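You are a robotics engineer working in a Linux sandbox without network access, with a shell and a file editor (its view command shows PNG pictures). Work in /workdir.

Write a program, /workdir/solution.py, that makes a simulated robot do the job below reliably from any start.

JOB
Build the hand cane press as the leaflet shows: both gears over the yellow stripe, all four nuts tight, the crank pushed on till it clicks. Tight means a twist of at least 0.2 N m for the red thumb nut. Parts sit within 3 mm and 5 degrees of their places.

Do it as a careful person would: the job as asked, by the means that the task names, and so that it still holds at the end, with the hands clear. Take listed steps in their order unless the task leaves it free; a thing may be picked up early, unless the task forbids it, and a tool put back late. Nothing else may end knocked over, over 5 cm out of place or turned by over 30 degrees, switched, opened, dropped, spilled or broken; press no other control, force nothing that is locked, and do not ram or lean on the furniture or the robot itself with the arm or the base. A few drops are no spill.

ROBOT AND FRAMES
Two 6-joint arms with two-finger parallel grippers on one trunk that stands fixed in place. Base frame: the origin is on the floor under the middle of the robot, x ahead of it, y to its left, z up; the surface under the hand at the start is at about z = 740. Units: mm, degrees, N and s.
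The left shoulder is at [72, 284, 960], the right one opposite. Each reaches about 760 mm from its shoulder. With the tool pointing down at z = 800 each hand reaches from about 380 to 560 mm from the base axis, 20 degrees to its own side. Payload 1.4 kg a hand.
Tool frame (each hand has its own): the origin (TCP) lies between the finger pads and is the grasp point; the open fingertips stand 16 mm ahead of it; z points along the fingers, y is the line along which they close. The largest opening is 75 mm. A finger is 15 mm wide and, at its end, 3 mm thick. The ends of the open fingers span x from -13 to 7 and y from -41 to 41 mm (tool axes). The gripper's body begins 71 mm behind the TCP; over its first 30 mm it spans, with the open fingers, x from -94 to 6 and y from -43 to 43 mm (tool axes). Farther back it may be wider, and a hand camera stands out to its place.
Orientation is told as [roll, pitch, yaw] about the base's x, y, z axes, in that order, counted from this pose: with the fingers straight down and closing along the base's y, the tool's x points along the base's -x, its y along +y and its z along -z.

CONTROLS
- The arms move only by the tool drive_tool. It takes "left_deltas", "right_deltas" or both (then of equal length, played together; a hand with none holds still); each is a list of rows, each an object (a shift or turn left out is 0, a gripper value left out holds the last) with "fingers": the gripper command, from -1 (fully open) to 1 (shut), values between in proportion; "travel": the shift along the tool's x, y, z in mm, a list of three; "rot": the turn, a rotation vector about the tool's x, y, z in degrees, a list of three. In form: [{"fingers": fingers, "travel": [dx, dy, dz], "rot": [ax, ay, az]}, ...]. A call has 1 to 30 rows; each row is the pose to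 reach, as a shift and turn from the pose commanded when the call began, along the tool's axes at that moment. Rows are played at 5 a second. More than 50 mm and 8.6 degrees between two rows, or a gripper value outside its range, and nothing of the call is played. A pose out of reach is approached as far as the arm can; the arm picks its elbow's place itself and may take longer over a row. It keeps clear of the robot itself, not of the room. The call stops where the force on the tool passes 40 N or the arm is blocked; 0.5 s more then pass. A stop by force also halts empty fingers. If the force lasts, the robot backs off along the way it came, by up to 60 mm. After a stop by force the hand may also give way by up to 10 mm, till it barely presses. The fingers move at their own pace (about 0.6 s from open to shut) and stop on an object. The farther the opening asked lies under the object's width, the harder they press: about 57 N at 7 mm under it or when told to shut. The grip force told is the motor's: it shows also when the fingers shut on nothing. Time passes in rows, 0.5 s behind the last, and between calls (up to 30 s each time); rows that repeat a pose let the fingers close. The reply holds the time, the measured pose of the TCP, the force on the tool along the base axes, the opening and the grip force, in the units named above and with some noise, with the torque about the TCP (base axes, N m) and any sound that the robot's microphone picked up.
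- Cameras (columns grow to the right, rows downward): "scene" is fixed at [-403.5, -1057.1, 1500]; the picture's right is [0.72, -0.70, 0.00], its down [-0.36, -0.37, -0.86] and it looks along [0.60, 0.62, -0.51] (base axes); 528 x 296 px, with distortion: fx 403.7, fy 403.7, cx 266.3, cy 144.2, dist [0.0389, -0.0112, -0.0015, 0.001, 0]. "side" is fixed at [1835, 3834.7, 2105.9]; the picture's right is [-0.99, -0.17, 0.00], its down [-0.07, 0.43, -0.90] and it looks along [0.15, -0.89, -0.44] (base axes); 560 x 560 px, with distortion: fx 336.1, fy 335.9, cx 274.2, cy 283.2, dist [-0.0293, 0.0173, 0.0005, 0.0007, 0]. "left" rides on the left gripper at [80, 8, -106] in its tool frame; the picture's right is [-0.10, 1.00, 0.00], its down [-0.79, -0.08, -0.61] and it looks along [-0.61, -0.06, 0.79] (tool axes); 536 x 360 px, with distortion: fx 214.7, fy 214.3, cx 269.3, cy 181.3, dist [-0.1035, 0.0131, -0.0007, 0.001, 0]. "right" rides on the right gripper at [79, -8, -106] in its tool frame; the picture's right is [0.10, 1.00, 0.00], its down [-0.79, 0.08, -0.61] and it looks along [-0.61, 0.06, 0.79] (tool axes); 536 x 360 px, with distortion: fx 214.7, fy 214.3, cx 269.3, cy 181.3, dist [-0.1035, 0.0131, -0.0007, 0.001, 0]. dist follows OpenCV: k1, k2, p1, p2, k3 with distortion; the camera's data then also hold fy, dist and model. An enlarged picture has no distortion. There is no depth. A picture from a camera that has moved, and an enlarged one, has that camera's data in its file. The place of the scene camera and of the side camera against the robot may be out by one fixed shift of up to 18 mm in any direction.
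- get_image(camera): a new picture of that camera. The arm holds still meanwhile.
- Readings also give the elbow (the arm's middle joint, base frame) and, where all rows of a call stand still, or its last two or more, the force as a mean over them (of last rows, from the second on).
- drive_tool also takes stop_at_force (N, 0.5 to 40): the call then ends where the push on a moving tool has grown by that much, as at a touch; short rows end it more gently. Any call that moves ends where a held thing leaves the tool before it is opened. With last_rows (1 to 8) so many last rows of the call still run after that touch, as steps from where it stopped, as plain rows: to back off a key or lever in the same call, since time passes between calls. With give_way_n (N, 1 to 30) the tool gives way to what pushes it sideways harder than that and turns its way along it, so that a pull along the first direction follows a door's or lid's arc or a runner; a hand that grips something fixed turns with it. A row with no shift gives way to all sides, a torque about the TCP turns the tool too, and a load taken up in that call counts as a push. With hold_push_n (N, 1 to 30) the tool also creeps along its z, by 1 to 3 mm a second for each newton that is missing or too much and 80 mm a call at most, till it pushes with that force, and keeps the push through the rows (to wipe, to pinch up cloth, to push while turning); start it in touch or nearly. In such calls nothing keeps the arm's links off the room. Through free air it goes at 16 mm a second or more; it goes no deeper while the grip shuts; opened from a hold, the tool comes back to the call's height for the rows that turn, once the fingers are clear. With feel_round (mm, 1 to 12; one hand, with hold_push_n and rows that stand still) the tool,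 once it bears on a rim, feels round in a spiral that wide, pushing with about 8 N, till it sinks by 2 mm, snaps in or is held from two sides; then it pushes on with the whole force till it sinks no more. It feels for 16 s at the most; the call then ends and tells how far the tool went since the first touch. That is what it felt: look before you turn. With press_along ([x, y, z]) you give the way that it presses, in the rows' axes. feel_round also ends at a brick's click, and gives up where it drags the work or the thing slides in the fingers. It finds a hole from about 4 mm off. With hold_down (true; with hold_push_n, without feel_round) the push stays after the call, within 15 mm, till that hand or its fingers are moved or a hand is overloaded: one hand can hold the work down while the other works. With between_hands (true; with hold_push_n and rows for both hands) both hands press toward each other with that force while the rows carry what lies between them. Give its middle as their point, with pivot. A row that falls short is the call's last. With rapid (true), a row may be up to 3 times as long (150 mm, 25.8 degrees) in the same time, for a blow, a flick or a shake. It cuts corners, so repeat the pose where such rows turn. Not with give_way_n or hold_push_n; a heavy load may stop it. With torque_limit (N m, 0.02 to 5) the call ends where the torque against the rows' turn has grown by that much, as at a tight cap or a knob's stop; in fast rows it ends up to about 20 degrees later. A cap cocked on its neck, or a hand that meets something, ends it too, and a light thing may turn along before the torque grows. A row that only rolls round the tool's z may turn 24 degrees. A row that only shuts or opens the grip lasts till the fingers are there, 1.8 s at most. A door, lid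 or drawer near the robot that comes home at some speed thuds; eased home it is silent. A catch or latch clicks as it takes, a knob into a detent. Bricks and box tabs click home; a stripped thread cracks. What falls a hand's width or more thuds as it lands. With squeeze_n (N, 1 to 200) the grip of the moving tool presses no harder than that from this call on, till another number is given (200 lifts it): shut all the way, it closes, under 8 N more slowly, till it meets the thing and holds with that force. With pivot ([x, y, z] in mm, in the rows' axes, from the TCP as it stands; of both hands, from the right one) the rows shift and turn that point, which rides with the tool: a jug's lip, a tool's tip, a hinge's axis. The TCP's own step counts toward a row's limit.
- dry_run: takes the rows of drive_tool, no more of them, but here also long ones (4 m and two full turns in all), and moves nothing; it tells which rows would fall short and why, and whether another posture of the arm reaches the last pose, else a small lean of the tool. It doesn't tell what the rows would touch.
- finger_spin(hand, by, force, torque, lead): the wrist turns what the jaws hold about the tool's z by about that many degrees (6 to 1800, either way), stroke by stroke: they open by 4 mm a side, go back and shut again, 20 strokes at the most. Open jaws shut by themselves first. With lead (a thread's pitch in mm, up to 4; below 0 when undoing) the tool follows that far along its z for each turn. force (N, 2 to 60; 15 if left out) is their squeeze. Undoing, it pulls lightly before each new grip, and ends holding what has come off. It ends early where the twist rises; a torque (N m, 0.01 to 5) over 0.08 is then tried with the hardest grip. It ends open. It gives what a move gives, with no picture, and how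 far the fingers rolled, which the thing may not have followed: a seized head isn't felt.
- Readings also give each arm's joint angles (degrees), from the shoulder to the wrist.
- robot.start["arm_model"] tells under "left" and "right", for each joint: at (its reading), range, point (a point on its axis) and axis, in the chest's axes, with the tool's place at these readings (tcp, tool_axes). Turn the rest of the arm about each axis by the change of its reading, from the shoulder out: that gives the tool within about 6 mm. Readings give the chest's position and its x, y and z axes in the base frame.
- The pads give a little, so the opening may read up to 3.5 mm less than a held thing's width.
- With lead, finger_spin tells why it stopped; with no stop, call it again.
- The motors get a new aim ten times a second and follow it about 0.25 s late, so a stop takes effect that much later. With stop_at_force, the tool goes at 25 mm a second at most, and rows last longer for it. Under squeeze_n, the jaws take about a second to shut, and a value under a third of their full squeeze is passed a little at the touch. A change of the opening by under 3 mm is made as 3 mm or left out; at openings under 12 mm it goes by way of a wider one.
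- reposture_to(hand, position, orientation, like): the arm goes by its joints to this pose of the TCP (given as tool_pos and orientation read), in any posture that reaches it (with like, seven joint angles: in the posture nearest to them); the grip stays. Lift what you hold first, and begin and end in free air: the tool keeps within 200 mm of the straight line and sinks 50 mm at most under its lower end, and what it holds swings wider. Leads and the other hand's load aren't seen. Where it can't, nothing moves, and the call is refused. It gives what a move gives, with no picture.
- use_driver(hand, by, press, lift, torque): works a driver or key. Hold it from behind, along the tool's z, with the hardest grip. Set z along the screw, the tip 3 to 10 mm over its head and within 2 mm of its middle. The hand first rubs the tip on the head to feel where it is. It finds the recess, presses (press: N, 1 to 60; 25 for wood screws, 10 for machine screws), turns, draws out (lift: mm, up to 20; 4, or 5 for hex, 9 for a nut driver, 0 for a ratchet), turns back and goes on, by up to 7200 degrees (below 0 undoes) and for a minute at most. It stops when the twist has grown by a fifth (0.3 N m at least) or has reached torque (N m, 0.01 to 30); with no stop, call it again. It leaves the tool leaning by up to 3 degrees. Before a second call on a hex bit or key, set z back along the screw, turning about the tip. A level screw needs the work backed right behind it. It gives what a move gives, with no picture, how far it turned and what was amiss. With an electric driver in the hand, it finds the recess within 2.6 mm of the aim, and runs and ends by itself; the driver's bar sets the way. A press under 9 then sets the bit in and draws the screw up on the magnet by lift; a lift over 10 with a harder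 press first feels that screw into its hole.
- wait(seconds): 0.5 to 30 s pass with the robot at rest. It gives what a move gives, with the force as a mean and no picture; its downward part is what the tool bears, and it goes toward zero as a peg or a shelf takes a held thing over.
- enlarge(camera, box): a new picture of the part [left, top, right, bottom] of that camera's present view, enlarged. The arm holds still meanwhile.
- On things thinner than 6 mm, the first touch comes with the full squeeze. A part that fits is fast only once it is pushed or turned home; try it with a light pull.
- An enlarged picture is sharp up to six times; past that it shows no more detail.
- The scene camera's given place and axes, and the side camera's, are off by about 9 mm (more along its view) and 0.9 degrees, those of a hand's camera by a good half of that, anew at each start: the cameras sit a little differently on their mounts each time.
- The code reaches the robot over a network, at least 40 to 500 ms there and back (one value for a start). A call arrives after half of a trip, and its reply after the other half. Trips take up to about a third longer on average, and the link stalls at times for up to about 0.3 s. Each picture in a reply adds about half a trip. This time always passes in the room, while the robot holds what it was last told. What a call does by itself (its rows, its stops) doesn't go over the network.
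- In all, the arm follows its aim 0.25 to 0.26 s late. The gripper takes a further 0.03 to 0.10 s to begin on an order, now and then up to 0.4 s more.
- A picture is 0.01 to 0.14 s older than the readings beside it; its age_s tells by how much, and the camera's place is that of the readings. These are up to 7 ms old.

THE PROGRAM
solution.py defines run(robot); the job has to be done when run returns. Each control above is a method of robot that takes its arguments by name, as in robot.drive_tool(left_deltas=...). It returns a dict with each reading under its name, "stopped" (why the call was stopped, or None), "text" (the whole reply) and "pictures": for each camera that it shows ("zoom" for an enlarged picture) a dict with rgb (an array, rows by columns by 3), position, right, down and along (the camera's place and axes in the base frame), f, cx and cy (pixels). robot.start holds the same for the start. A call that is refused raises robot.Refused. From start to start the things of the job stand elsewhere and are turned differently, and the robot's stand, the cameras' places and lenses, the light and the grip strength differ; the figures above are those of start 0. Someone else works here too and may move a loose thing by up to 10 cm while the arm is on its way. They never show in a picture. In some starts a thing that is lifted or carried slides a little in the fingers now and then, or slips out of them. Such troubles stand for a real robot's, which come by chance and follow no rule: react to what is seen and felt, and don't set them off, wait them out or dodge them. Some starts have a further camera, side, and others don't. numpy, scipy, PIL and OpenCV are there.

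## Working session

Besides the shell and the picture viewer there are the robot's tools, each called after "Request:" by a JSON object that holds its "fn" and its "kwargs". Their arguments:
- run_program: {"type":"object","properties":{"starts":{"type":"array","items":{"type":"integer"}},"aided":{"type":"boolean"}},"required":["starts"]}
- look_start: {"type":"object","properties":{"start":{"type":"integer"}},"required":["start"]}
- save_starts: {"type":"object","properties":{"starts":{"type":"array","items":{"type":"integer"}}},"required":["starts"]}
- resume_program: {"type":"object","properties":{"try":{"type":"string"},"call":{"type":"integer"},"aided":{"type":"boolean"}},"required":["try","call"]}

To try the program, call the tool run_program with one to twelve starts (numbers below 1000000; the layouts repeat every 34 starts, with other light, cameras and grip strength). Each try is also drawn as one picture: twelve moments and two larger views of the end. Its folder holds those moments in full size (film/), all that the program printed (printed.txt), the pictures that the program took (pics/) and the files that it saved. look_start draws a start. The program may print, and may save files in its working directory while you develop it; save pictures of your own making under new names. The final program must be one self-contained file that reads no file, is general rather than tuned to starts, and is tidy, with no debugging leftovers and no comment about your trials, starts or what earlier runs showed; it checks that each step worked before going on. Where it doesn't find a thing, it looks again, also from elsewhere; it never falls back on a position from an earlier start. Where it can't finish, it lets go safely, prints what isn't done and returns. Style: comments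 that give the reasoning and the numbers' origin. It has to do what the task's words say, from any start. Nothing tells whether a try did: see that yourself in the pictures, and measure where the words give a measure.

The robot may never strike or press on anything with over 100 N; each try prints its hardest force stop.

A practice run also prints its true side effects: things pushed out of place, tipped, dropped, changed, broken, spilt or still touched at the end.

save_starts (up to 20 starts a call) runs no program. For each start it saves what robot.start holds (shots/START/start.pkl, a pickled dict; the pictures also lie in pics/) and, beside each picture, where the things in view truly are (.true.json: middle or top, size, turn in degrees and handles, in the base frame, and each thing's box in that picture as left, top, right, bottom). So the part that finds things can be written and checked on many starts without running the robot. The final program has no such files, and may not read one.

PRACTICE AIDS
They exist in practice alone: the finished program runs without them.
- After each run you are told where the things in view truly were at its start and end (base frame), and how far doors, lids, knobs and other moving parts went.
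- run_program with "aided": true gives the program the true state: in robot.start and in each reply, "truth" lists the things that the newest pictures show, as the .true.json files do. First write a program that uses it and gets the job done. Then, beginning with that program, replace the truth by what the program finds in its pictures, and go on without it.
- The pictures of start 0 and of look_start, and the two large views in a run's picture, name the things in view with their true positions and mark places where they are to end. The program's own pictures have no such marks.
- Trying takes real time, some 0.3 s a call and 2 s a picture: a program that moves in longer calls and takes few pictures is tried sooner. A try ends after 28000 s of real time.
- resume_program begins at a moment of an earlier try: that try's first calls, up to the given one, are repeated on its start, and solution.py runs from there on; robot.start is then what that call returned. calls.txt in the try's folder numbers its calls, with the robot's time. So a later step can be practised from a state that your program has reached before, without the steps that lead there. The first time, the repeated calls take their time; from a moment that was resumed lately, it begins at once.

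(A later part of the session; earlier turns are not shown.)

```bash
cd /workdir && cat src/75_find.py && cat src/70_kinds.py
```

```text
# ----------------------------------------------------------------------------
# Recognising parts in a picture
# ----------------------------------------------------------------------------
# Outline likenesses: a wrong fit stays under the first; above the second it can't be bettered.
FAIR_FIT, GOOD_FIT = 0.62, 0.78


def smoothness(picture, kind, skin):
    """Lowers the likeness of a part of plain steel on a striped patch: a roller's flutes offer edges to any model."""
    if not kind.shape.shiny:
        return 1.0
    u = picture.project(skin)[0][None]
    level = sample(picture.rgb, u) + 25
    contrast = np.hypot(norm(sample(picture.gx, u) / level), norm(sample(picture.gy, u) / level))
    return 1 - 0.4 * ramp(np.median(contrast), 0.08, 0.14)


def likeness(picture, kind, T, screens=()):
    """How well the picture bears out a part at pose T, from 0 to 1, and the share of it that is in view."""
    edges = Edges(picture, kind.shape, T, 3, kind.colour, screens)
    seen = kind.shape.seen_skin(apply(inv(T), picture.eye), 150)
    skin = apply(T, kind.shape.skin[seen[kind.shape.coloured(seen, T[2, :3])]])
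    skin = skin[picture.shows(skin, screens)]
    if edges.count < 20 or len(skin) < 10:
        return 0.0, 0.0
    met = (edges.weight * np.exp(-0.5 * (edges.offset / 1.2) ** 2)).sum(1)
    met = met / (met + 0.1)
    tint = sample(picture.colour(kind.colour), picture.project(skin)[0][None]).mean()
    rim = edges.outline / (edges.outline.sum() + 1)
    around = sample(picture.colour(kind.colour), (edges.u + 5 * edges.n)[None])[0] @ rim
    score = (met.mean() + met @ rim) / 2 * (0.4 + 0.6 * tint) * (1 - 0.3 * ramp(around, 0.25, 0.6))
    return score * smoothness(picture, kind, skin), edges.share


def outline_likeness(picture, kind, T, screens=()):
    """As likeness, for a close look at a part that is expected there: glare or shade may spoil much of its colour."""
    edges = Edges(picture, kind.shape, T, 4, None, screens)
    skin = apply(T, kind.shape.skin[kind.shape.seen_skin(apply(inv(T), picture.eye), 150)])
    skin = skin[picture.shows(skin, screens)]
    if edges.outline.sum() < 15 or edges.count < 20 or len(skin) < 10:
        return 0.0, 0.0
    # The models are true to about 0.45 mm.
    met = (edges.weight * np.exp(-0.5 * (edges.offset / max(1.2, 0.45 * picture.scale(T[:3, 3]))) ** 2)).sum(1)
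    met = met / (met + 0.1)
    tint = sample(picture.colour(kind.colour), picture.project(skin)[0][None]).mean()
    score = (met.mean() + met[edges.outline].mean()) / 2 * (1.2 if kind in ROLLERS else 1)      # teeth make a ragged outline
    return score * ramp(tint, -0.25, 0.35) * smoothness(picture, kind, skin), edges.share


def refine(picture, kind, T, stiffness, mm, screens=(), belief=None):
    """Fits a part whose edges may lie so many mm off in the picture."""
    per_mm = picture.scale(apply(T, kind.shape.middle))
    reaches = np.geomspace(max(mm * per_mm, 4), 3, 3 + (mm * per_mm > 12)).astype(int)
    T = fit(picture, kind.shape, T, stiffness, reaches, kind.colour, screens, belief, 200)[0]
    if kind is NUT and per_mm > 3:      # from near, its ribs show; glare often hides the red of its top
        return max([fit(picture, kind.shape, T @ turn('z', a), stiffness, (8, 5, 3, 3), None, screens) for a in (0, 10, -10)],
                   key=lambda found: found[1])[0]
    return T


def best_fit(picture, kind, starts, stiffness, mm, screens=()):
    """The best (outline likeness, share in view, pose) that these starting poses lead to, by colour or without it."""
    found = []
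    for T in starts:
        reaches = np.geomspace(max(mm * picture.scale(apply(T, kind.shape.middle)), 4), 3, 4).astype(int)
        plain = fit(picture, kind.shape, T, stiffness, reaches, None, screens, None, 200)[0]
        for other in (refine(picture, kind, T, stiffness, mm, screens), plain):
            found.append((*outline_likeness(picture, kind, other, screens), other))
    return max(found, key=lambda entry: entry[0])


def right_way_round(picture, T, screens=()):
    """A nut's pose T, turned over if need be: its outline fits either way, but only one end shows the brass boss."""
    over, slant = T @ shift(z=4) @ turn('x', 180), unit(apply(inv(T), picture.eye))[2]
    boss_first, top_first = (T, over) if slant < 0 else (over, T)
    ring = apply(boss_first, prism('z', [-8], circle(6.4, (0, 0), 24)))
    ring = ring[picture.shows(ring, screens)]
    if abs(slant) < 0.25 or len(ring) < 6:
        return T
    return boss_first if sample(picture.colour('brass'), picture.project(ring)[0][None]).mean() > 0.45 else top_first


def recognise(picture, kind, pixel, screens=()):
    """The best (likeness, pose) for a part of this kind that lies on the table at about this pixel."""
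    shape, best = kind.shape, (0.0, None)
    foot = TABLE_Z + BOARD + (CRADLE if kind in ROLLERS else -2)      # rollers lie in cradles; a few parts are off the boards
    for leaning in (False, True)[:1 + kind.leans]:
        turns = kind.any_way() if leaning else kind.flat
        middles = turns @ shape.middle
        poses = np.tile(np.eye(4), (len(turns), 1, 1))
        poses[:, :3, :3] = turns
        poses[:, :3, 3] = picture.on_level(np.tile(pixel, (len(turns), 1)), foot - kind.lowest(turns) + middles[:, 2]) - middles
        for T in guesses(picture, shape, kind.colour, poses, 0.5, 8 if leaning else 4, 0.08):
            T[:3, 3] += (picture.eye - T[:3, 3]) * (foot - kind.lowest(T[:3, :3]) - T[2, 3]) / (picture.eye - T[:3, 3])[2]
            T = refine(picture, kind, T, springs((10, 10, 3), 10 if leaning else (0.6, 0.6, 10)), 0.1 * shape.radius + 2, screens)
            score, share = likeness(picture, kind, T, screens)
            # Most parts lie flat and the right way up; a part that is mostly hidden proves little.
            score *= min(1, 0.1 + share) * (1 - 0.04 * leaning - 0.08 * ramp((T @ kind.twins)[:, 2, 2].max(), 0.7, -0.5))
            score *= 1 - 0.5 * ramp(abs(T[2, 3] + kind.lowest(T[:3, :3]) - foot), 10, 25)
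            if score > best[0]:
                best = (score, T)
        if best[0] > kind.sure + 0.05 or best[0] < 0.25:
            break
    return best


def outline_mask(picture, shape, T):
    mask = np.zeros(picture.size[::-1], np.uint8)
    for piece in shape.pieces:
        u, depth = picture.project(apply(T, piece))
        if depth.min() > 20:
            cv2.fillConvexPoly(mask, cv2.convexHull(np.clip(u, -5000, 5000).round().astype(np.int32)), 1)
    spare = int(np.clip(4 * picture.f / picture.project(apply(T, shape.middle))[1], 1, 20))      # 4 mm
    return cv2.dilate(mask, np.ones((2 * spare + 1,) * 2)) > 0


def spots(picture, kind, zone, most):
    """Pixels in the zone (a mask) round which there is enough of the kind's colour to be such a part."""
    scale = 0.25
    tint = picture.shrunk(picture.colour(kind.colour) * zone, scale)
    rows, columns = np.indices(tint.shape)
    pixels = (np.dstack([columns, rows]) + 0.5) / scale - 0.5
    per_mm = scale * picture.f / picture.project(picture.on_level(pixels, TABLE_Z + 20))[1]
    sides = np.sort(np.ptp(kind.shape.corners, axis=0))
    sigma = 0.5 * kind.shape.radius * np.median(per_mm)
    # The colour's area within a Gaussian window, against that of the part's smallest face.
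    area = cv2.GaussianBlur(tint / per_mm ** 2, (0, 0), sigma, borderType=cv2.BORDER_CONSTANT) * 2 * np.pi * sigma ** 2
    found = []
    while len(found) < most and area.max() > 0.3 * sides[0] * sides[1]:
        at = np.unravel_index(area.argmax(), area.shape)
        found.append(pixels[at])
        area[np.hypot(rows - at[0], columns - at[1]) < 0.7 * np.sqrt(sides[1] * sides[2]) * per_mm[at]] = 0
    return found


class Part:
    def __init__(self, kind, T):
        self.kind, self.pose, self.fitted = kind, T, False
        self.rise = 0.0      # how much higher than that it showed in the last close look, by the arm's errors

    @property
    def middle(self):
        return apply(self.pose, self.kind.shape.middle)

    def overlaps(self, other):
        """Whether the two would fill the same room, so that one of them is a mistake."""
        small, large = sorted((self, other), key=lambda part: part.kind.shape.radius)
        points = apply(inv(large.pose) @ small.pose, small.kind.shape.skin[::5])
        return np.mean(large.kind.shape.distance(points) < 3) > 0.3


class Ground:
    """The table top and the two boards as convex outlines in the base's x and y, from their colours."""
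    CELL = 3.0

    def __init__(self, pictures, bench):
        self.bench = bench
        cells = np.stack(np.meshgrid(np.arange(-570, 570, self.CELL), np.arange(-390, 240, self.CELL), [BOARD / 2]), -1)[:, :, 0]
        self.cells = apply(bench, cells)
        votes = np.zeros((3,) + cells.shape[:2])
        for picture in pictures:
            u, depth = picture.project(self.cells)
            hidden = np.any([outline_mask(picture, shape, T) for shape, T, _ in picture.screens + [(FRAME, bench, 0)]], axis=0)
            weight = picture.inside(u) * (1 - sample(hidden.astype(np.float32), u)) * (300 / np.maximum(depth, 150)) ** 4
            votes += weight * np.array([np.ones_like(weight), *[sample(picture.colour(c), u) for c in ('wood', 'board')]])
        seen, wood, board = votes
        board = self.patches(board > 0.5 * seen + 0.01, 5)
        self.boards = [self.rectangle(self.cells[half]) for half in (board & (cells[..., 0] < 0), board & (cells[..., 0] > 0))
                       if half.sum() * self.CELL ** 2 > 100 ** 2]
        top = board | self.patches(wood > 0.5 * seen + 0.01, 11)
        self.table = cv2.convexHull(self.cells[top][:, :2].astype(np.float32))[:, 0]

    def patches(self, mask, thinnest):
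        """A mask without streaks under so many cells wide, and without patches under 60 mm square."""
        mask = cv2.morphologyEx(mask.astype(np.uint8), cv2.MORPH_CLOSE, np.ones((3, 3)))
        labels, stats = cv2.connectedComponentsWithStats(cv2.morphologyEx(mask, cv2.MORPH_OPEN, np.ones((thinnest,) * 2)))[1:3]
        return (labels > 0) & (stats[:, 4] * self.CELL ** 2 > 60 ** 2)[labels]

    @staticmethod
    def rectangle(points):
        """The rectangle round the points along whose sides most of them lie; parts may hide its corners."""
        turns = rot('z', np.arange(0, 90, 0.5))[:, :2, :2]
        turned = points[::3, :2] @ turns
        low, high = turned.min(1), turned.max(1)
        k = ((turned < low[:, None] + 10) | (turned > high[:, None] - 10)).sum((1, 2)).argmax()
        return np.array([low[k], (high[k, 0], low[k, 1]), high[k], (low[k, 0], high[k, 1])]) @ turns[k].T

    @staticmethod
    def within(outline, points):
        """How far points lie inside a convex outline, in mm."""
        inward = unit((np.roll(outline, -1, axis=0) - outline) @ [[0, 1], [-1, 0]])
        inward *= np.sign(np.sum((outline.mean(0) - outline) * inward, axis=1))[:, None]
        return (points[..., :2] @ inward.T - np.sum(outline * inward, axis=1)).min(-1)

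    def on_board(self, points):
        return np.max([self.within(b, points) for b in self.boards] + [np.full(points.shape[:-1], -1e3)], axis=0)

    def height(self, points):
        """The level of what lies beneath; a board's edge is known to a few mm only."""
        return TABLE_Z + BOARD * ramp(self.on_board(points), -5, -1)

    def beyond(self, points):
        """How far points lie behind the far edge of the nearer board, where the leaflet and the wall begin."""
        local = apply(inv(self.bench), points)
        ends = [apply(inv(self.bench), np.c_[b, np.zeros(4)]) for b in self.boards]
        far = [max([e[:, 1].max() for e in ends if s * e[:, 0].mean() > 0] + [80]) for s in (-1, 1)]
        return local[..., 1] - np.where(local[..., 0] < -150, far[0], far[1])

    def zone(self, picture):
        """The pixels in which a part that lies on the table could show."""
        points = picture.on_level(np.dstack(np.indices(picture.size[::-1])[::-1]), TABLE_Z + 15)
        return (self.within(self.table, points) > -15) & (self.beyond(points) < 12)


def long_end(pictures, T):
    """How much steel shows where only the long roller has a shaft; the two are alike otherwise."""
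    steel = [0.5]
    for picture in pictures:
        if picture.shows(apply(T, [(-50, 0, 0), (100, 0, 0)])).all():
            end = apply(refine(picture, SHORT, T, springs(5, 2), 6), [(x, 0, 0) for x in range(84, 101, 2)])
            steel.append(sample(picture.colour(SHORT.colour), picture.project(end)[0][None]).mean())
    return np.mean(steel)


def find_parts(pictures, ground, press, known):
    """Looks for all parts that are not among the known ones; returns those found."""
    zones, screens, parts = [ground.zone(picture) for picture in pictures], [], list(known)

    def explain(shape, T):
        screens.append((shape, T, 1.0))
        for picture, zone in zip(pictures, zones):
            zone &= ~outline_mask(picture, shape, T)

    for picture, zone in zip(pictures, zones):
        for shape, T, _ in picture.screens:
            zone &= ~outline_mask(picture, shape, T)
    for shape, T in [(FRAME, press)] + [(part.kind.shape, part.pose) for part in known]:
        explain(shape, T)

    def possible(part):
        return (ground.within(ground.table, part.middle) > -8 and ground.beyond(part.middle) < 5
                and not any(part.overlaps(other) for other in parts))

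    # First the sure matches of all kinds, so that no weak one takes the spot of another kind's part.
    tried = {kind: [] for kind in SOUGHT}
    for doubt, kind in itertools.product((0, 0.1, 0.2), SOUGHT):
        for _ in range(SOUGHT[kind] - sum(kind is (SHORT if part.kind is LONG else part.kind) for part in parts)):
            # Spots far from a picture's border go first: there the whole part shows.
            places = [(picture, u) for picture, zone in zip(pictures, zones) for u in spots(picture, kind, zone, 4)]
            places.sort(key=lambda place: -np.minimum(place[1], place[0].size - place[1]).min() / place[0].f)
            for picture, u in places:
                if not any(other is picture and norm(spot - u) < 12 for _, _, other, spot in tried[kind]):
                    score, T = recognise(picture, kind, u, screens)
                    tried[kind].append((score, Part(kind, T), picture, u))
                    if score > kind.sure and possible(Part(kind, T)):
                        break
            fits = [entry for entry in tried[kind] if entry[0] > kind.sure - doubt and possible(entry[1])]
            if not fits:
                break
            parts.append(max(fits, key=lambda entry: entry[0])[1])
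            explain(kind.shape, parts[-1].pose)
    rollers = [part for part in parts[len(known):] if part.kind is SHORT]
    if rollers and not any(part.kind is LONG for part in known):
        ends = [long_end(pictures, part.pose) for part in rollers]
        if max(ends) > 0.5 or sum(part.kind is SHORT for part in parts) == 2:
            rollers[np.argmax(ends)].kind = LONG
    return parts[len(known):]


# ----------------------------------------------------------------------------
# The kinds of part: how they look, how they may lie, and how to hold them
# ----------------------------------------------------------------------------
X_AXIS, Y_AXIS = np.eye(3)[:2]
HALF_TURN = [np.eye(4), turn('z', 180)]
ANY_SIDE_UP = HALF_TURN + [turn('x', 180), turn('y', 180)]


def all_round(axis):
    return [turn(axis, a) for a in range(0, 360, 15)]


class Kind:
    """weight: in N. sure: a likeness that only a true fit reaches. twins: the turns that leave the part as it was.
    ups: its directions that point up when it rests flat."""

    def __init__(self, name, count, weight, shape, colour, sure, twins, ups, leans=True):
        self.name, self.count, self.weight, self.shape, self.colour = name, count, weight, shape, colour
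        self.sure, self.twins, self.leans = sure, np.array(twins), leans
        self.rests = [least_turn(np.array(up) + 1e-6, UP) for up in ups]
        self.flat = self.distinct([rot('z', a) @ R for R in self.rests for a in range(0, 360, 6)], 4)
        self.tilted = None

    def distinct(self, turns, degrees):
        """Thins out a list of turns, so that no two, twins counted, lie closer than so many degrees."""
        kept = turns[0][None]
        for R in turns[1:]:
            traces = (R @ self.twins[:, :3, :3]).reshape(-1, 9) @ kept.reshape(-1, 9).T
            if traces.max() < 1 + 2 * np.cos(np.radians(degrees + 7.5 * (len(self.twins) > 4))):
                kept = np.concatenate([kept, R[None]])
        return kept

    def any_way(self):
        """Turns that cover all the ways in which it might lean."""
        if self.tilted is None:
            slim = self.shape.radius > 45      # a long part leans by little, but its heading matters more
            leans = [rot('x', a) @ rot('y', b) for a in (-16, 0, 16) for b in (-8, 0, 8)]
            turns = ([R @ lean for R in self.flat for lean in leans] if slim else
                     list(Rotation.random(3000, random_state=0).as_matrix()))
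            self.tilted = self.distinct(turns, 6 if slim else 15)
        return self.tilted

    def lowest(self, R):
        """The height of its lowest point above its origin, for a turn or a stack of them."""
        return (R[..., 2, :] @ self.shape.corners.T).min(-1)


PAN = Kind('pan', 1, 0.6, pan_shape(), 'grey', 0.73, HALF_TURN, [UP, Y_AXIS])
STRAINER = Kind('strainer', 1, 0.5, strainer_shape(), 'grey', 0.74, HALF_TURN, [UP], False)
BRASS = Kind('brass block', 2, 1.7, block_shape(13.8, 1, 0), 'brass', 0.68, HALF_TURN, [UP, -UP, X_AXIS, Y_AXIS])
WHITE = Kind('white block', 2, 0.5, block_shape(26.8, 1, 1), 'white', 0.69, ANY_SIDE_UP, [UP, X_AXIS, Y_AXIS])
BLACK = Kind('black block', 2, 0.3, block_shape(12.8, 0, 1), 'dark', 0.72, HALF_TURN, [UP, -UP, X_AXIS, Y_AXIS])
SHORT = Kind('short roller', 1, 5.0, roller_shape(78), 'grey or dark', 0.6, all_round('x'), [UP], False)
LONG = Kind('long roller', 1, 5.3, roller_shape(103), 'grey or dark', 0.6, all_round('x'), [UP], False)
BRIDGE = Kind('bridge', 2, 0.7, bridge_shape(), 'grey', 0.74, ANY_SIDE_UP, [UP, X_AXIS], False)
NUT = Kind('nut', 4, 0.2, nut_shape(), 'red', 0.72, all_round('z'), [UP, -UP, X_AXIS])
FEED = Kind('feed plate', 1, 0.3, feed_shape(), 'yellow', 0.62, HALF_TURN, [UP, -UP, Y_AXIS])
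CRANK = Kind('crank', 1, 1.0, crank_shape(), 'green or red', 0.58, [np.eye(4)], [X_AXIS, Y_AXIS, -Y_AXIS])
# How many to look for, the plainest to see first. Both rollers are sought as short ones and told apart later.
SOUGHT = {kind: kind.count + (kind is SHORT) for kind in (FEED, CRANK, NUT, BRASS, SHORT, PAN, STRAINER, WHITE, BRIDGE, BLACK)}
ROLLERS, BLOCKS, PLATES = (SHORT, LONG), (BRASS, WHITE, BLACK), (PAN, STRAINER, BRIDGE, FEED)
FRAME = frame_shape()
```

```bash
cd /workdir && cat src/92_handle.py && cat src/10_geom.py
```

```text
# ----------------------------------------------------------------------------
# Taking parts up and putting them down
# ----------------------------------------------------------------------------
class Handler(Bench):
    def relocate(self, picture, part, thorough):
        """Corrects a loose part's pose by a picture; False if it isn't there."""
        kind, screens = part.kind, self.world.screens(part)
        if not picture.shows(part.middle[None])[0] and not thorough:
            return False
        # From another posture the arm's errors shift things by up to 15 mm.
        T = guesses(picture, kind.shape, kind.colour, part.pose[None], 15 / kind.shape.radius, 1, 0.06)[0]
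        ray = T[:3, 3] - picture.eye
        T[:3, 3] -= ray * self.world.hovering(kind, T) / ray[2]
        stiffness = springs((10, 10, 3), 6 if kind.leans else (0.6, 0.6, 6))
        starts = [T, part.pose] + [T @ shift(x=x) for x in (-6, 6) if kind in ROLLERS]
        score, share, T = best_fit(picture, kind, starts if thorough else [T], stiffness, 4, screens)
        if thorough and score < GOOD_FIT:      # along the line of sight a fit sticks most easily
            starts = [T] + [shift(*mm * unit(ray[:2])) @ T for mm in (-12, -6, 6, 12)]
            score, share, T = best_fit(picture, kind, starts, stiffness, 4, screens)
        if thorough and score < GOOD_FIT and kind not in ROLLERS:
            other = recognise(picture, kind, picture.project(part.middle)[0], screens)[1]
            rival = (0,) if other is None else best_fit(picture, kind, [other], springs(3, 3), 2, screens)
            if rival[0] > score + 0.03 and rival[1] > 0.3:
                score, share, T = rival
        if score < FAIR_FIT + 0.06 * (not thorough) or share < 0.3:
            # Behind its neighbours it can't be checked; the fingers will tell.
            return thorough and outline_likeness(picture, kind, part.pose, screens)[1] < 0.4
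        if kind is NUT:
            T = right_way_round(picture, T, screens)
        part.rise = self.world.hovering(kind, T)
        part.pose = shift(z=-part.rise) @ T
        return True

    def inspect(self, hand, part):
        """A close look at a part and its neighbours. If the part has gone, it is struck off."""
        world = self.world
        near = [p for p in world.parts if p is not part and not p.fitted and p.kind not in ROLLERS
                and norm(p.middle - part.middle) < 45 + p.kind.shape.radius + min(part.kind.shape.radius, 30)]
        if near:
            picture = hand.look(np.vstack([apply(p.pose, p.kind.shape.probes) for p in near]), 15)
            for other in near:
                self.relocate(picture, other, False)
        if self.relocate(hand.look(apply(part.pose, part.kind.shape.probes), 24), part, True):
            return True
        world.parts.remove(part)
        self.search(part.middle)
        return False

    def search(self, point):
        """Looks for missing parts round a point, first with the hand that is nearer."""
        side = 1 if point[1] > 0 else -1
        for hand, turned in ((self.hands[side], 0), (self.hands[side], 30 * side), (self.hands[-side], 0)):
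            picture = self.overview(hand, point, turned, margin=170)
            if picture is not None and self.note_parts([picture]):
                return True
        return False

    def take(self, part, side, onward):
        """Picks a part up. onward: what each grip, on each twin, will cost later. Returns the grip and twin."""
        hand, kind, world = self.hands[side], part.kind, self.world
        later = onward.min(1) + kind.grip_costs
        for looks in range(4):
            costs, tools, spans = world.pick_costs(side, part, later)
            costs += later[:, None]
            if looks:
                costs += (3 - np.einsum('ijkl,kl->ij', tools[..., :3, :3], hand.tool[:3, :3])) * 4      # rather stay as it is
            if costs.min() == np.inf:
                return None
            i, j = np.unravel_index(costs.argmin(), costs.shape)
            tool, step = tools[i, j], gap(hand.tool, lifted(tools[i, j], HOVER))
            openings = np.minimum(spans[i, j] + 2 * PLAY + np.arange(0, 45, 2), WIDEST)
            if looks and norm(step[:3]) < 25 and norm(step[3:]) < 20 or looks == 3:
                break
            # The wider the fingers stand, the more the camera sees.
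            clear = world.clearance(side, np.tile(lifted(tool, HOVER), (len(openings), 1, 1)), openings, world.solids())
            there = self.travel(hand, joints(side, lifted(tool, HOVER)), openings[(clear + openings / 100).argmax()])
            if not there or not self.inspect(hand, part):
                return world.missed.append((side, tool))
        # The fingers go down halfway between the part and its neighbours.
        clear = world.clearance(side, np.tile(tool, (8, 1, 1)), openings[:8], world.solids(part))
        opening = openings[np.minimum(clear + 1.5, (openings[:8] - spans[i, j]) / 2).argmax()]
        tool, seen = shift(z=part.rise) @ tool, shift(z=part.rise) @ part.pose
        hand.glide(lifted(tool, HOVER), opening=opening)
        down = hand.glide(tool, 10) and hand.settle(tool, 2.5, 3) < (7 if kind in ROLLERS else 4.5)
        if down:
            hand.grip(0)
        if not down or not -5 < hand.opening - kind.widths[i] < 4.5:
            hand.grip(opening)
            hand.glide(lifted(hand.tool, HOVER), 10)
            return world.missed.append((side, tool))
        j = onward[i].argmin()
        hand.part, hand.width, hand.weight, hand.slipped_at = part, hand.opening, kind.weight, part.middle
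        hand.held = inv(hand.tool) @ seen @ kind.twins[costs[i].argmin()] @ inv(kind.twins[j])
        hand.held = hand.squared(hand.held, inv(kind.grips[i, j]))
        above = shift(z=HOVER) @ hand.tool
        if not hand.glide(above, 12):      # at full reach, a roller's weight may make the arm lag so far that it stops
            hand.glide(above, 6)
        self.check_hold(hand, mm=3)
        return i, j

    def check_hold(self, hand, press=None, mm=1.0):
        """Looks how the part lies in the fingers, expecting it within so many mm. False if it doesn't show there."""
        kind, held = hand.part.kind, hand.held
        picture = hand.look(apply(hand.tool @ held, kind.shape.probes), 8)
        tool, screens = hand.tool, self.world.screens(hand.part, press)

        def fitted(T, mm, degrees):
            # The pads fix it across them; along them it may slide and swing.
            stiffness = springs((mm, 0.7, mm), degrees if kind is NUT else (1.5, degrees, 1.5), tool[:3, :3])
            score, share, T = best_fit(picture, kind, [T], stiffness, 2 + mm, screens)
            if kind in BLOCKS:      # seen from its side, a block fits about as well when swung by 10 degrees
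                score -= 0.012 * min(norm(gap(tool @ held, T)[3:]), 10)
            return score * (share > 0.2 and hand.touches(kind.shape, inv(tool) @ T)), T

        fits = [fitted(tool @ held, mm, degrees) for degrees in (2 * mm, 0.5)[:1 + (kind in BLOCKS)]]
        score, found = max(fits, key=lambda entry: entry[0])
        if score < GOOD_FIT and outline_likeness(picture, kind, tool @ held, screens)[1] > 0.3:
            swings = np.arange(-5, 6) * (4 if kind.shape.radius > 45 else 8)
            swung = np.array([tool @ shift(z=z) @ turn('y', a) @ held for a in swings for z in (0, 6, 12)])
            starts = guesses(picture, kind.shape, kind.colour, swung, 8 / kind.shape.radius, 3, 0.05)
            starts = [tool @ shift(y=-(inv(tool) @ T @ inv(held))[1, 3]) @ inv(tool) @ T for T in starts]
            for rival, other in [fitted(T, 3, 6) for T in starts + [tool @ shift(x=x) @ held for x in (-5, 0, 5)]]:
                if rival - 0.05 > score:
                    score, found = rival - 0.05, other
        if score < 0.45:
            return False
        if kind is NUT:      # how its ribs stand is of no account
            found[:3, :3] = least_turn(tool[:3, :3] @ held[:3, 2], found[:3, 2]) @ tool[:3, :3] @ held[:3, :3]
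            if score > FAIR_FIT:
                found = right_way_round(picture, found, screens)
        hand.held = inv(tool) @ found
        if hand.held[:3, 2] @ held[:3, 2] < 0:
            raise Mishap(f'the {kind.name} is held upside down')
        return True

    def let_go(self, hand, play=PLAY):
        opening = min(hand.width + 2 + 2 * play, WIDEST)
        hand.relax()
        hand.grip(opening)
        if hand.opening < opening - 2:      # the fingers' backs are wedged; they ease off by a detour, as a step is 3 mm at least
            for eased in (hand.opening - 3.5, hand.opening + 0.5):
                hand.grip(eased)
        hand.part = None

    def put_down(self, hand, T):
        """Sets the held part on the table at pose T."""
        part = hand.part
        if not self.travel(hand, joints(hand.side, shift(z=HOVER) @ T @ inv(hand.held))):
            raise Mishap('the arm was stopped on its way')
        self.check_hold(hand)
        tool = T @ inv(hand.held)
        hand.glide(shift(z=3) @ tool, 10)
        hand.weight = 0.0
        hand.glide(shift(z=-3) @ tool)      # a little too low, so that it surely rests
        part.pose = shift(z=-self.world.hovering(part.kind, hand.tool @ hand.held)) @ hand.tool @ hand.held
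        self.let_go(hand)
        hand.glide(lifted(tool, HOVER), 12)

    def empty_hands(self):
        """After a mishap: puts down what a hand still holds, and looks for what it has lost."""
        world = self.world
        for side, hand in self.hands.items():
            if not hand.back_out() and hand.part:      # the part is stuck in the press
                hand.relax()
                hand.part.pose = hand.tool @ hand.held
                self.let_go(hand, 3)
                hand.glide(hand.tool @ shift(z=-50), 10)
            part = hand.part
            if part and (self.check_hold(hand) or hand.opening > 4):
                poses, costs = world.resting_places(part.kind, world.solids(part))
                poses, costs = np.vstack([[part.pose], *poses]), np.r_[0, costs.ravel()]      # or back where it lay
                if part.kind in ROLLERS:      # anywhere but in its cradles it might roll off the table
                    poses, costs = poses[:1], costs[:1]
                poses = (poses[:, None] @ part.kind.twins).reshape(-1, 4, 4)
                tools = poses @ inv(hand.held)
                costs = np.repeat(costs, len(part.kind.twins)) + world.reach_costs(side, tools, TABLE_Z - 20)
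                best = np.argsort(costs)[:300]
                costs = costs[best] - world.clearance(side, tools[best], hand.opening + 2 * PLAY, world.solids(part))
                if costs.min() == np.inf:
                    raise Unfinished(f'there is nowhere to put the {part.kind.name} down')
                self.put_down(hand, poses[best[costs.argmin()]])
            elif part:
                hand.part, hand.weight = None, 0.0
                world.parts.remove(part)
                self.search(np.r_[hand.slipped_at[:2], TABLE_Z + BOARD])

    def move(self, part, ends, keep_out=(), worth=np.inf):
        """Carries a part to a spot from which it is better taken; False if there is no way to that costs less than worth."""
        starts = {side: self.world.pick_costs(side, part)[0] for side in self.hands}
        stop = self.world.stopover(part, starts, ends, keep_out)
        if stop is None or stop[0] > worth:
            return False
        _, side, T, there = stop
        if self.take(part, side, there):
            self.put_down(self.hands[side], T)
        return True

    def unblock(self, part, ends):
        """Moves away a neighbour that keeps the hands from a part. ends gives a kind's grip costs for fitting."""
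        world = self.world
        near = [p for p in world.parts if p is not part and not p.fitted and p.kind not in ROLLERS
                and norm(p.middle - part.middle) < p.kind.shape.radius + part.kind.shape.radius + 50]
        near.sort(key=lambda p: min(world.pick_costs(side, part, without=p)[0].min() for side in self.hands))
        room_for_it = (Shape([box((-60, 60), (-60, 60), (-30, 30))], pitch=40), pose(part.middle))
        return any(self.move(p, ends(p.kind), [room_for_it]) for p in near)

    # -- drawing the frame near --------------------------------------------------
    def draw_near(self, ends, within=15):
        """Slides the frame along the lane between the boards, to where both hands can reach into it."""
        world, bench = self.world, self.stands[0]
        ways = np.arange(0, 261, 5)
        middles = apply(bench, ways[:, None] * -Y_AXIS)
        way = ways[(middles[:, 0] > 427) & (world.ground.within(world.ground.table, middles) > 70)].max(initial=0)
        goal, lane = bench @ shift(y=-way), Shape([box((-108, 108), (-88 - way, 0), (0, 50))], pitch=40)
        if norm(gap(world.press, goal)[:3]) < within:
            return
        for _ in range(10):
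            blocking = [p for p in world.parts if not p.fitted
                        and lane.distance(apply(inv(bench) @ p.pose, p.kind.shape.corners)).min() < 0]
            if not any(self.move(p, ends(p.kind, goal), [(lane, bench), (FRAME, goal)]) for p in blocking):
                break
        for splay in (12, 18, 15):
            self.drag(goal, splay)
            self.review_frame()
            if norm(gap(world.press, goal)[:3]) < within:
                break

    def review_frame(self):
        """Finds out where the frame stands after it has moved."""
        self.stands.append(self.world.press)
        if not any([self.view_frame(hand, *view) for hand in self.hands.values() for view in ((20, 50, 0), (60, 45, 0))]):
            raise Unfinished('the press frame was lost from sight')

    def drag(self, goal, splay):
        """Each hand pinches a pier, the low pillar at the front of a cheek, and they draw the frame to the goal.

        The hands point inward by splay degrees, or they would be too close to each other.
        """
        world, start, hands = self.world, self.world.press, list(self.hands.values())
        grips, stands = [], np.array([start, *line(start, goal, 30, 5)])
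        for hand in hands:
            pier, across = (-hand.side * CHEEK_X, -60, 62), rot('z', -hand.side * splay) @ X_AXIS
            options = np.array([T for T, _, _ in pinches(pier, across, -UP, 15, range(20, 71, 5), [0])])
            tools = stands[:, None] @ options
            costs = strain(hand.slack(tools)).max(0) + tightness(world.clearance(hand.side, tools[0], 42, world.solids()))
            if costs.min() == np.inf:
                return
            grips.append(options[costs.argmin()])
        arrived = []
        for hand, grip in zip(hands, grips):
            self.arch(hand, joints(hand.side, start @ grip @ shift(z=-60)), 50)
            picture = hand.look(apply(start, FRAME.probes))
            seen, score, _ = self.fit_frame(picture, start, 6, (16, 10, 6, 4))
            arrived.append(score > 0.45 and hand.glide(seen @ grip, 12, 42) and hand.settle(seen @ grip, 4, 2) < 6)
        if all(arrived):
            for hand in hands:
                hand.grip(0)
            self.pull(hands, goal)
        drive_both(hands, [[hand.q] * 3 for hand in hands], (44, 44))
        drive_both(hands, [hand.led(hand.straight(hand.tool, shift(z=30) @ hand.tool @ shift(z=-50), 15)) for hand in hands])

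    def pull(self, hands, goal):
        aim = self.world.press
        grips = [inv(aim) @ hand.tool for hand in hands]
        pinched, leads = np.array([grip[:3, 3] for grip in grips]), np.zeros((2, 3))
        for _ in range(int(norm(gap(aim, goal)[:3]) / 12) + 10):
            # The arms give some 25 mm before the frame slides, so each aim leads by what its hand has lagged.
            # Across the lane they share one lead, so that they don't work against each other.
            lags = apply(inv(aim), [hand.tool[:3, 3] for hand in hands]) - pinched
            lags[:, 0], lags[:, 2] = lags[:, 0].mean(), 0
            if np.allclose(aim, goal) and norm(lags).max() < 4 or norm(leads).max() > 55:
                break
            leads, aim = leads - 0.6 * lags, line(aim, goal, 12, 2)[0]
            aims = [[joints(hand.side, aim @ shift(*lead) @ grip)] for hand, grip, lead in zip(hands, grips, leads)]
            if not drive_both(hands, aims):
                break
        # The arms must stop pulling before the fingers open, or they would spring away.
        drive_both(hands, [[hand.q] * 2 for hand in hands])
        tools = np.array([hand.tool[:3, 3] for hand in hands])
        across, before = tools[1] - tools[0], pinched[1] - pinched[0]
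        R = rot('z', np.degrees(np.arctan2(across[1], across[0]) - np.arctan2(before[1], before[0])))
        self.world.press = pose(np.r_[(tools.mean(0) - R @ pinched.mean(0))[:2], TABLE_Z], R)


# ----------------------------------------------------------------------------
# Rigid motions: 4 x 4 matrices, in mm and degrees
# ----------------------------------------------------------------------------
UP = np.array([0.0, 0.0, 1.0])


def pose(place=(0, 0, 0), axes=None):
    T = np.eye(4)
    T[:3, 3] = place
    if axes is not None:
        T[:3, :3] = axes
    return T


def rot(axis, degrees):
    """Turn matrix about 'x', 'y' or 'z'; an array of angles gives a stack of them."""
    a = np.radians(degrees)
    k = 'xyz'.index(axis)
    i, j = (k + 1) % 3, (k + 2) % 3
    R = np.zeros(np.shape(a) + (3, 3))
    R[..., k, k] = 1
    R[..., i, i] = R[..., j, j] = np.cos(a)
    R[..., j, i] = np.sin(a)
    R[..., i, j] = -np.sin(a)
    return R


def turn(axis, degrees):
    T = np.tile(np.eye(4), np.shape(degrees) + (1, 1))
    T[..., :3, :3] = rot(axis, degrees)
    return T


def shift(x=0.0, y=0.0, z=0.0):
    return pose((x, y, z))


def from_rotvec(w):
    return cv2.Rodrigues(np.radians(np.asarray(w, float)))[0]


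def rotvec(R):
    return Rotation.from_matrix(R).as_rotvec(degrees=True)


def inv(T):
    R = T[:3, :3].T
    return pose(-R @ T[:3, 3], R)


def apply(T, points):
    return np.asarray(points) @ T[:3, :3].T + T[:3, 3]


def norm(v):
    return np.sqrt(np.einsum('...i,...i', v, v))


def unit(v):
    return v / np.maximum(norm(v), 1e-9)[..., None]


def nudge(T, step):
    """T shifted by step[:3] and turned about its own origin by step[3:], both in outer axes."""
    return pose(T[:3, 3] + step[:3], from_rotvec(step[3:]) @ T[:3, :3])


def gap(A, B):
    """The step that nudges A on to B."""
    return np.r_[B[:3, 3] - A[:3, 3], rotvec(B[:3, :3] @ A[:3, :3].T)]


def line(A, B, mm, degrees):
    """Poses from after A up to B, at most mm and degrees apart."""
    step = gap(A, B)
    n = int(max(1, np.ceil(norm(step[:3]) / mm), np.ceil(norm(step[3:]) / degrees)))
    return [nudge(A, step * k / n) for k in range(1, n + 1)]


def angle(a, b):
    return np.degrees(np.arccos(np.clip(np.sum(unit(a) * unit(b), axis=-1), -1, 1)))


def least_turn(a, b):
    """The smallest turn that takes direction a to direction b."""
    return from_rotvec(unit(np.cross(a, b)) * angle(a, b))
```

```bash
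cd /workdir && cat src/85_plan.py | sed -n 1,226p | grep -n "def \|class " ; grep -n "def strokes" -A32 src/85_plan.py; grep -n "def \|class " src/90_bench.py src/50_vision.py; grep -n "def fit_frame" -A16 src/90_bench.py; cat tools/ed.py; cat exp/o.py exp/r1.py
```

```text
10:def strain(room):
15:def tightness(clearance):
19:def lifted(tools, mm):
27:class World:
30:    def __init__(self, hands):
34:    def solids(self, *without, press=None):
39:    def screens(self, part, press=None):
43:    def hovering(self, kind, T):
50:    def clearance(self, side, tools, openings, solids, load=None, spare=0.0):
75:    def reach_costs(self, side, tools, level=TABLE_Z):
84:    def table_costs(self, side, widths, tools, solids, wanted=True):
96:    def pick_costs(self, side, part, later=None, without=None):
118:    def place_costs(self, side, place, press, hand=None):
149:    def strokes(self, side, place, grip):
160:    def resting_places(self, kind, solids):
187:    def stopover(self, part, starts, ends, keep_out=()):
201:        def cheapest(costs, there):
204:        def total(there):
149:    def strokes(self, side, place, grip):
150-        """For every 5 degrees that a grip on a nut is turned clockwise, how much farther the hand can turn from there."""
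151-        tools = self.press @ place.pose @ turn('z', -np.arange(0, 360, 5)) @ grip
152-        free = (self.hands[side].slack(tools) > 5) & (self.hands[side].slack(shift(z=35) @ tools) > 1)
153-        if free.any():
154-            free[free] = self.clearance(side, shift(z=3) @ tools[free], 42, self.solids(place.part)) > 0
155-        # A step must also be a short one for the wrist, which can't pass from one end of its roll to the other.
156-        q = joints(side, tools)
157-        free &= np.roll(free, -1) & (np.abs(np.roll(q, -1, axis=0) - q).max(1) < 20)
158-        return 5 * np.cumprod([np.roll(free, -k) for k in range(46)], axis=0).sum(0)
159-
160-    def resting_places(self, kind, solids):
161-        """Spots well inside the table's edge that are clear of the solids.
162-
163-        Returns for each spot the poses in which a part could rest there, and their costs.
164-        """
165-        ground, shape, cells = self.ground, kind.shape, self.ground.cells.copy()
166-        cells[..., 2] = ground.height(cells)
167-        free = np.min([solid.distance(apply(inv(T), cells[::2, ::2] + z * UP)) for solid, T in solids for z in (5, 25)], axis=0)
168-        spots = cells[::5, ::5].reshape(-1, 3)
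169-        spots = spots[(ground.within(ground.table, spots) > min(shape.radius, 45) + 15) & (ground.beyond(spots) < -shape.radius)]
170-        rests = kind.flat[::1 if len(kind.twins) > 4 else 3]
171-        outlines = (box(*np.linspace(shape.probes[0], shape.probes[-1], 4).T) - shape.middle) @ rests.transpose(0, 2, 1)
172-        covered = spots[:, None, None, :2] + outlines[..., :2]      # by each spot and way of resting
173-        index = np.round((covered - cells[0, 0, :2]) @ ground.bench[:2, 1::-1] / (2 * ground.CELL)).astype(int)
174-        index = tuple(np.moveaxis(np.clip(index, 0, np.array(free.shape) - 1), -1, 0))
175-        clear, board = free[index].min(-1), ground.on_board(cells[::2, ::2])[index]
176-        cost = np.where(clear > 10, (np.maximum(60 - clear, 0) / 20) ** 2, np.inf)
177-        cost += (norm(spots[:, None, :2] - (400, 0)) / 250) ** 2      # rather where both hands reach well
178-        cost += 25 * ((board.min(-1) < 2) & (board.max(-1) > -8))      # on a board's edge it would lean
179-        cost += 3 * (1 - (rests[:, None] @ kind.twins[:, :3, :3])[..., 2, 2].max(-1))      # rather upright
180-        best = []
181-        for k in np.argsort(cost.min(1)):
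src/90_bench.py:4:class Unfinished(Exception):
src/90_bench.py:8:def folded(side, yaw):
src/90_bench.py:13:def seek_frame(picture, point):
src/90_bench.py:24:class Bench:
src/90_bench.py:28:    def __init__(self, robot):
src/90_bench.py:35:    def travel(self, hand, q, opening=None):
src/90_bench.py:42:    def arch(self, hand, q, opening=None):
src/90_bench.py:69:    def viewpoint(self, hand, point, distance, heading, dip, roll=0, off=16):
src/90_bench.py:92:    def sight_frame(self, hand, picture, T, score):
src/90_bench.py:100:        def unpack(p):
src/90_bench.py:103:        def misfit(p):
src/90_bench.py:117:    def fit_frame(self, picture, T, mm, reaches):
src/90_bench.py:122:    def view_frame(self, hand, turned, dip, roll):
src/90_bench.py:134:    def get_bearings(self):
src/90_bench.py:162:    def overview(self, hand, point, turned=0, distance=310, margin=160):
src/90_bench.py:168:    def balance(self, hand, picture):
src/90_bench.py:177:    def tour(self, again=False):
src/90_bench.py:192:    def note_parts(self, pictures):
src/90_bench.py:204:    def survey(self):
src/50_vision.py:4:def ramp(value, zero, one):
src/50_vision.py:26:def camera_pose(data):
src/50_vision.py:31:def sample(image, u):
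src/50_vision.py:36:class Picture:
src/50_vision.py:39:    def __init__(self, data, camera, screens, gains):
src/50_vision.py:48:    def project(self, points):
src/50_vision.py:53:    def scale(self, point):
src/50_vision.py:57:    def ray(self, u):
src/50_vision.py:61:    def on_level(self, u, z):
src/50_vision.py:65:    def inside(self, u, margin=2):
src/50_vision.py:68:    def shows(self, points, screens=()):
src/50_vision.py:83:    def colour(self, name):
src/50_vision.py:90:    def shrunk(self, image, scale):
src/50_vision.py:93:    def ridges(self, scale):
src/50_vision.py:110:class Edges:
src/50_vision.py:113:    def __init__(self, picture, shape, T, reach, colour=None, screens=(), most=400):
src/50_vision.py:136:    def _search(self, picture, reach, colour, plain, shiny):
src/50_vision.py:158:    def solve(self, widths, stiffness, pull):
src/50_vision.py:172:def springs(mm, degrees, axes=None):
src/50_vision.py:181:def fit(picture, shape, T, stiffness, reaches, colour=None, screens=(), belief=None, most=400):
src/50_vision.py:192:def guesses(picture, shape, colour, poses, window, count, grain=0.1):
src/50_vision.py:206:    def project(points):
src/50_vision.py:209:    def mean(layer, u, counted=None):
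117:    def fit_frame(self, picture, T, mm, reaches):
118-        """The frame's pose in a picture, expected within so many mm of T; the share of its edges that were met; those edges."""
119-        screens = [(p.kind.shape, T @ p.pose, 1.0) for p in self.world.parts if p.fitted]
120-        return fit(picture, FRAME, T, springs(mm, mm / 5), reaches, 'green', screens, most=700)
121-
122-    def view_frame(self, hand, turned, dip, roll):
123-        """Sights the frame from the front, turned by so many degrees toward the hand's own side."""
124-        press = self.world.press
125-        middle, front = apply(press, 70 * UP), np.degrees(np.arctan2(press[1, 1], press[0, 1]))
126-        q = self.viewpoint(hand, middle, 300, front - turned * hand.side, dip, roll, 22)
127-        if q is None or not self.travel(hand, q, WIDEST):
128-            return False
129-        picture = hand.look(apply(press, FRAME.probes), 25)
130-        T = guesses(picture, FRAME, 'green', press[None], 0.4, 1, 0.04)[0]
131-        T, score, _ = self.fit_frame(picture, self.fit_frame(picture, T, 30, (24, 16, 10))[0], 30, (6, 4))
132-        return self.sight_frame(hand, picture, T, score) or self.sight_frame(hand, picture, *seek_frame(picture, middle))
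133-
def path(p): return '/workdir/'+p if '/' in p else '/workdir/src/'+p
def sub(p,a,b):
    p=path(p); s=open(p).read(); assert a in s,(p,a); open(p,'w').write(s.replace(a,b))
def between(p,a,b,new):
    p=path(p); s=open(p).read(); i=s.index(a); j=s.index(b,i) if b else len(s); open(p,'w').write(s[:i]+new+s[j:])
ORDER=range(11)
LIMIT=2900
@guarded
def run(robot):
    job=Builder(robot); JOB[:]=[job]
    job.get_bearings(); job.survey(); checkpoint(job,'survey')
    job.attempt(job.draw_near,job.end_costs); checkpoint(job,'near')
    failed=set()
    for n in ORDER:
        step=job.steps[n]
        for m in range(step[0].kind.count):
            if failed & {2,3,4,5} and n in (3,4,5,6,10) or 7 in failed and n==8: continue
            try: job.attempt(job.fit_one,step)
            except Unfinished as e: log('UNFINISHED',e); failed.add(n)
            truth(); checkpoint(job,f's{n}_{m}')
    job.stand_clear()
    job.view_frame(job.hands[-1],60,45,0); truth()
    job.view_frame(job.hands[1],20,50,0); truth()
    print('failed',failed,'doubts',job.doubts)
```

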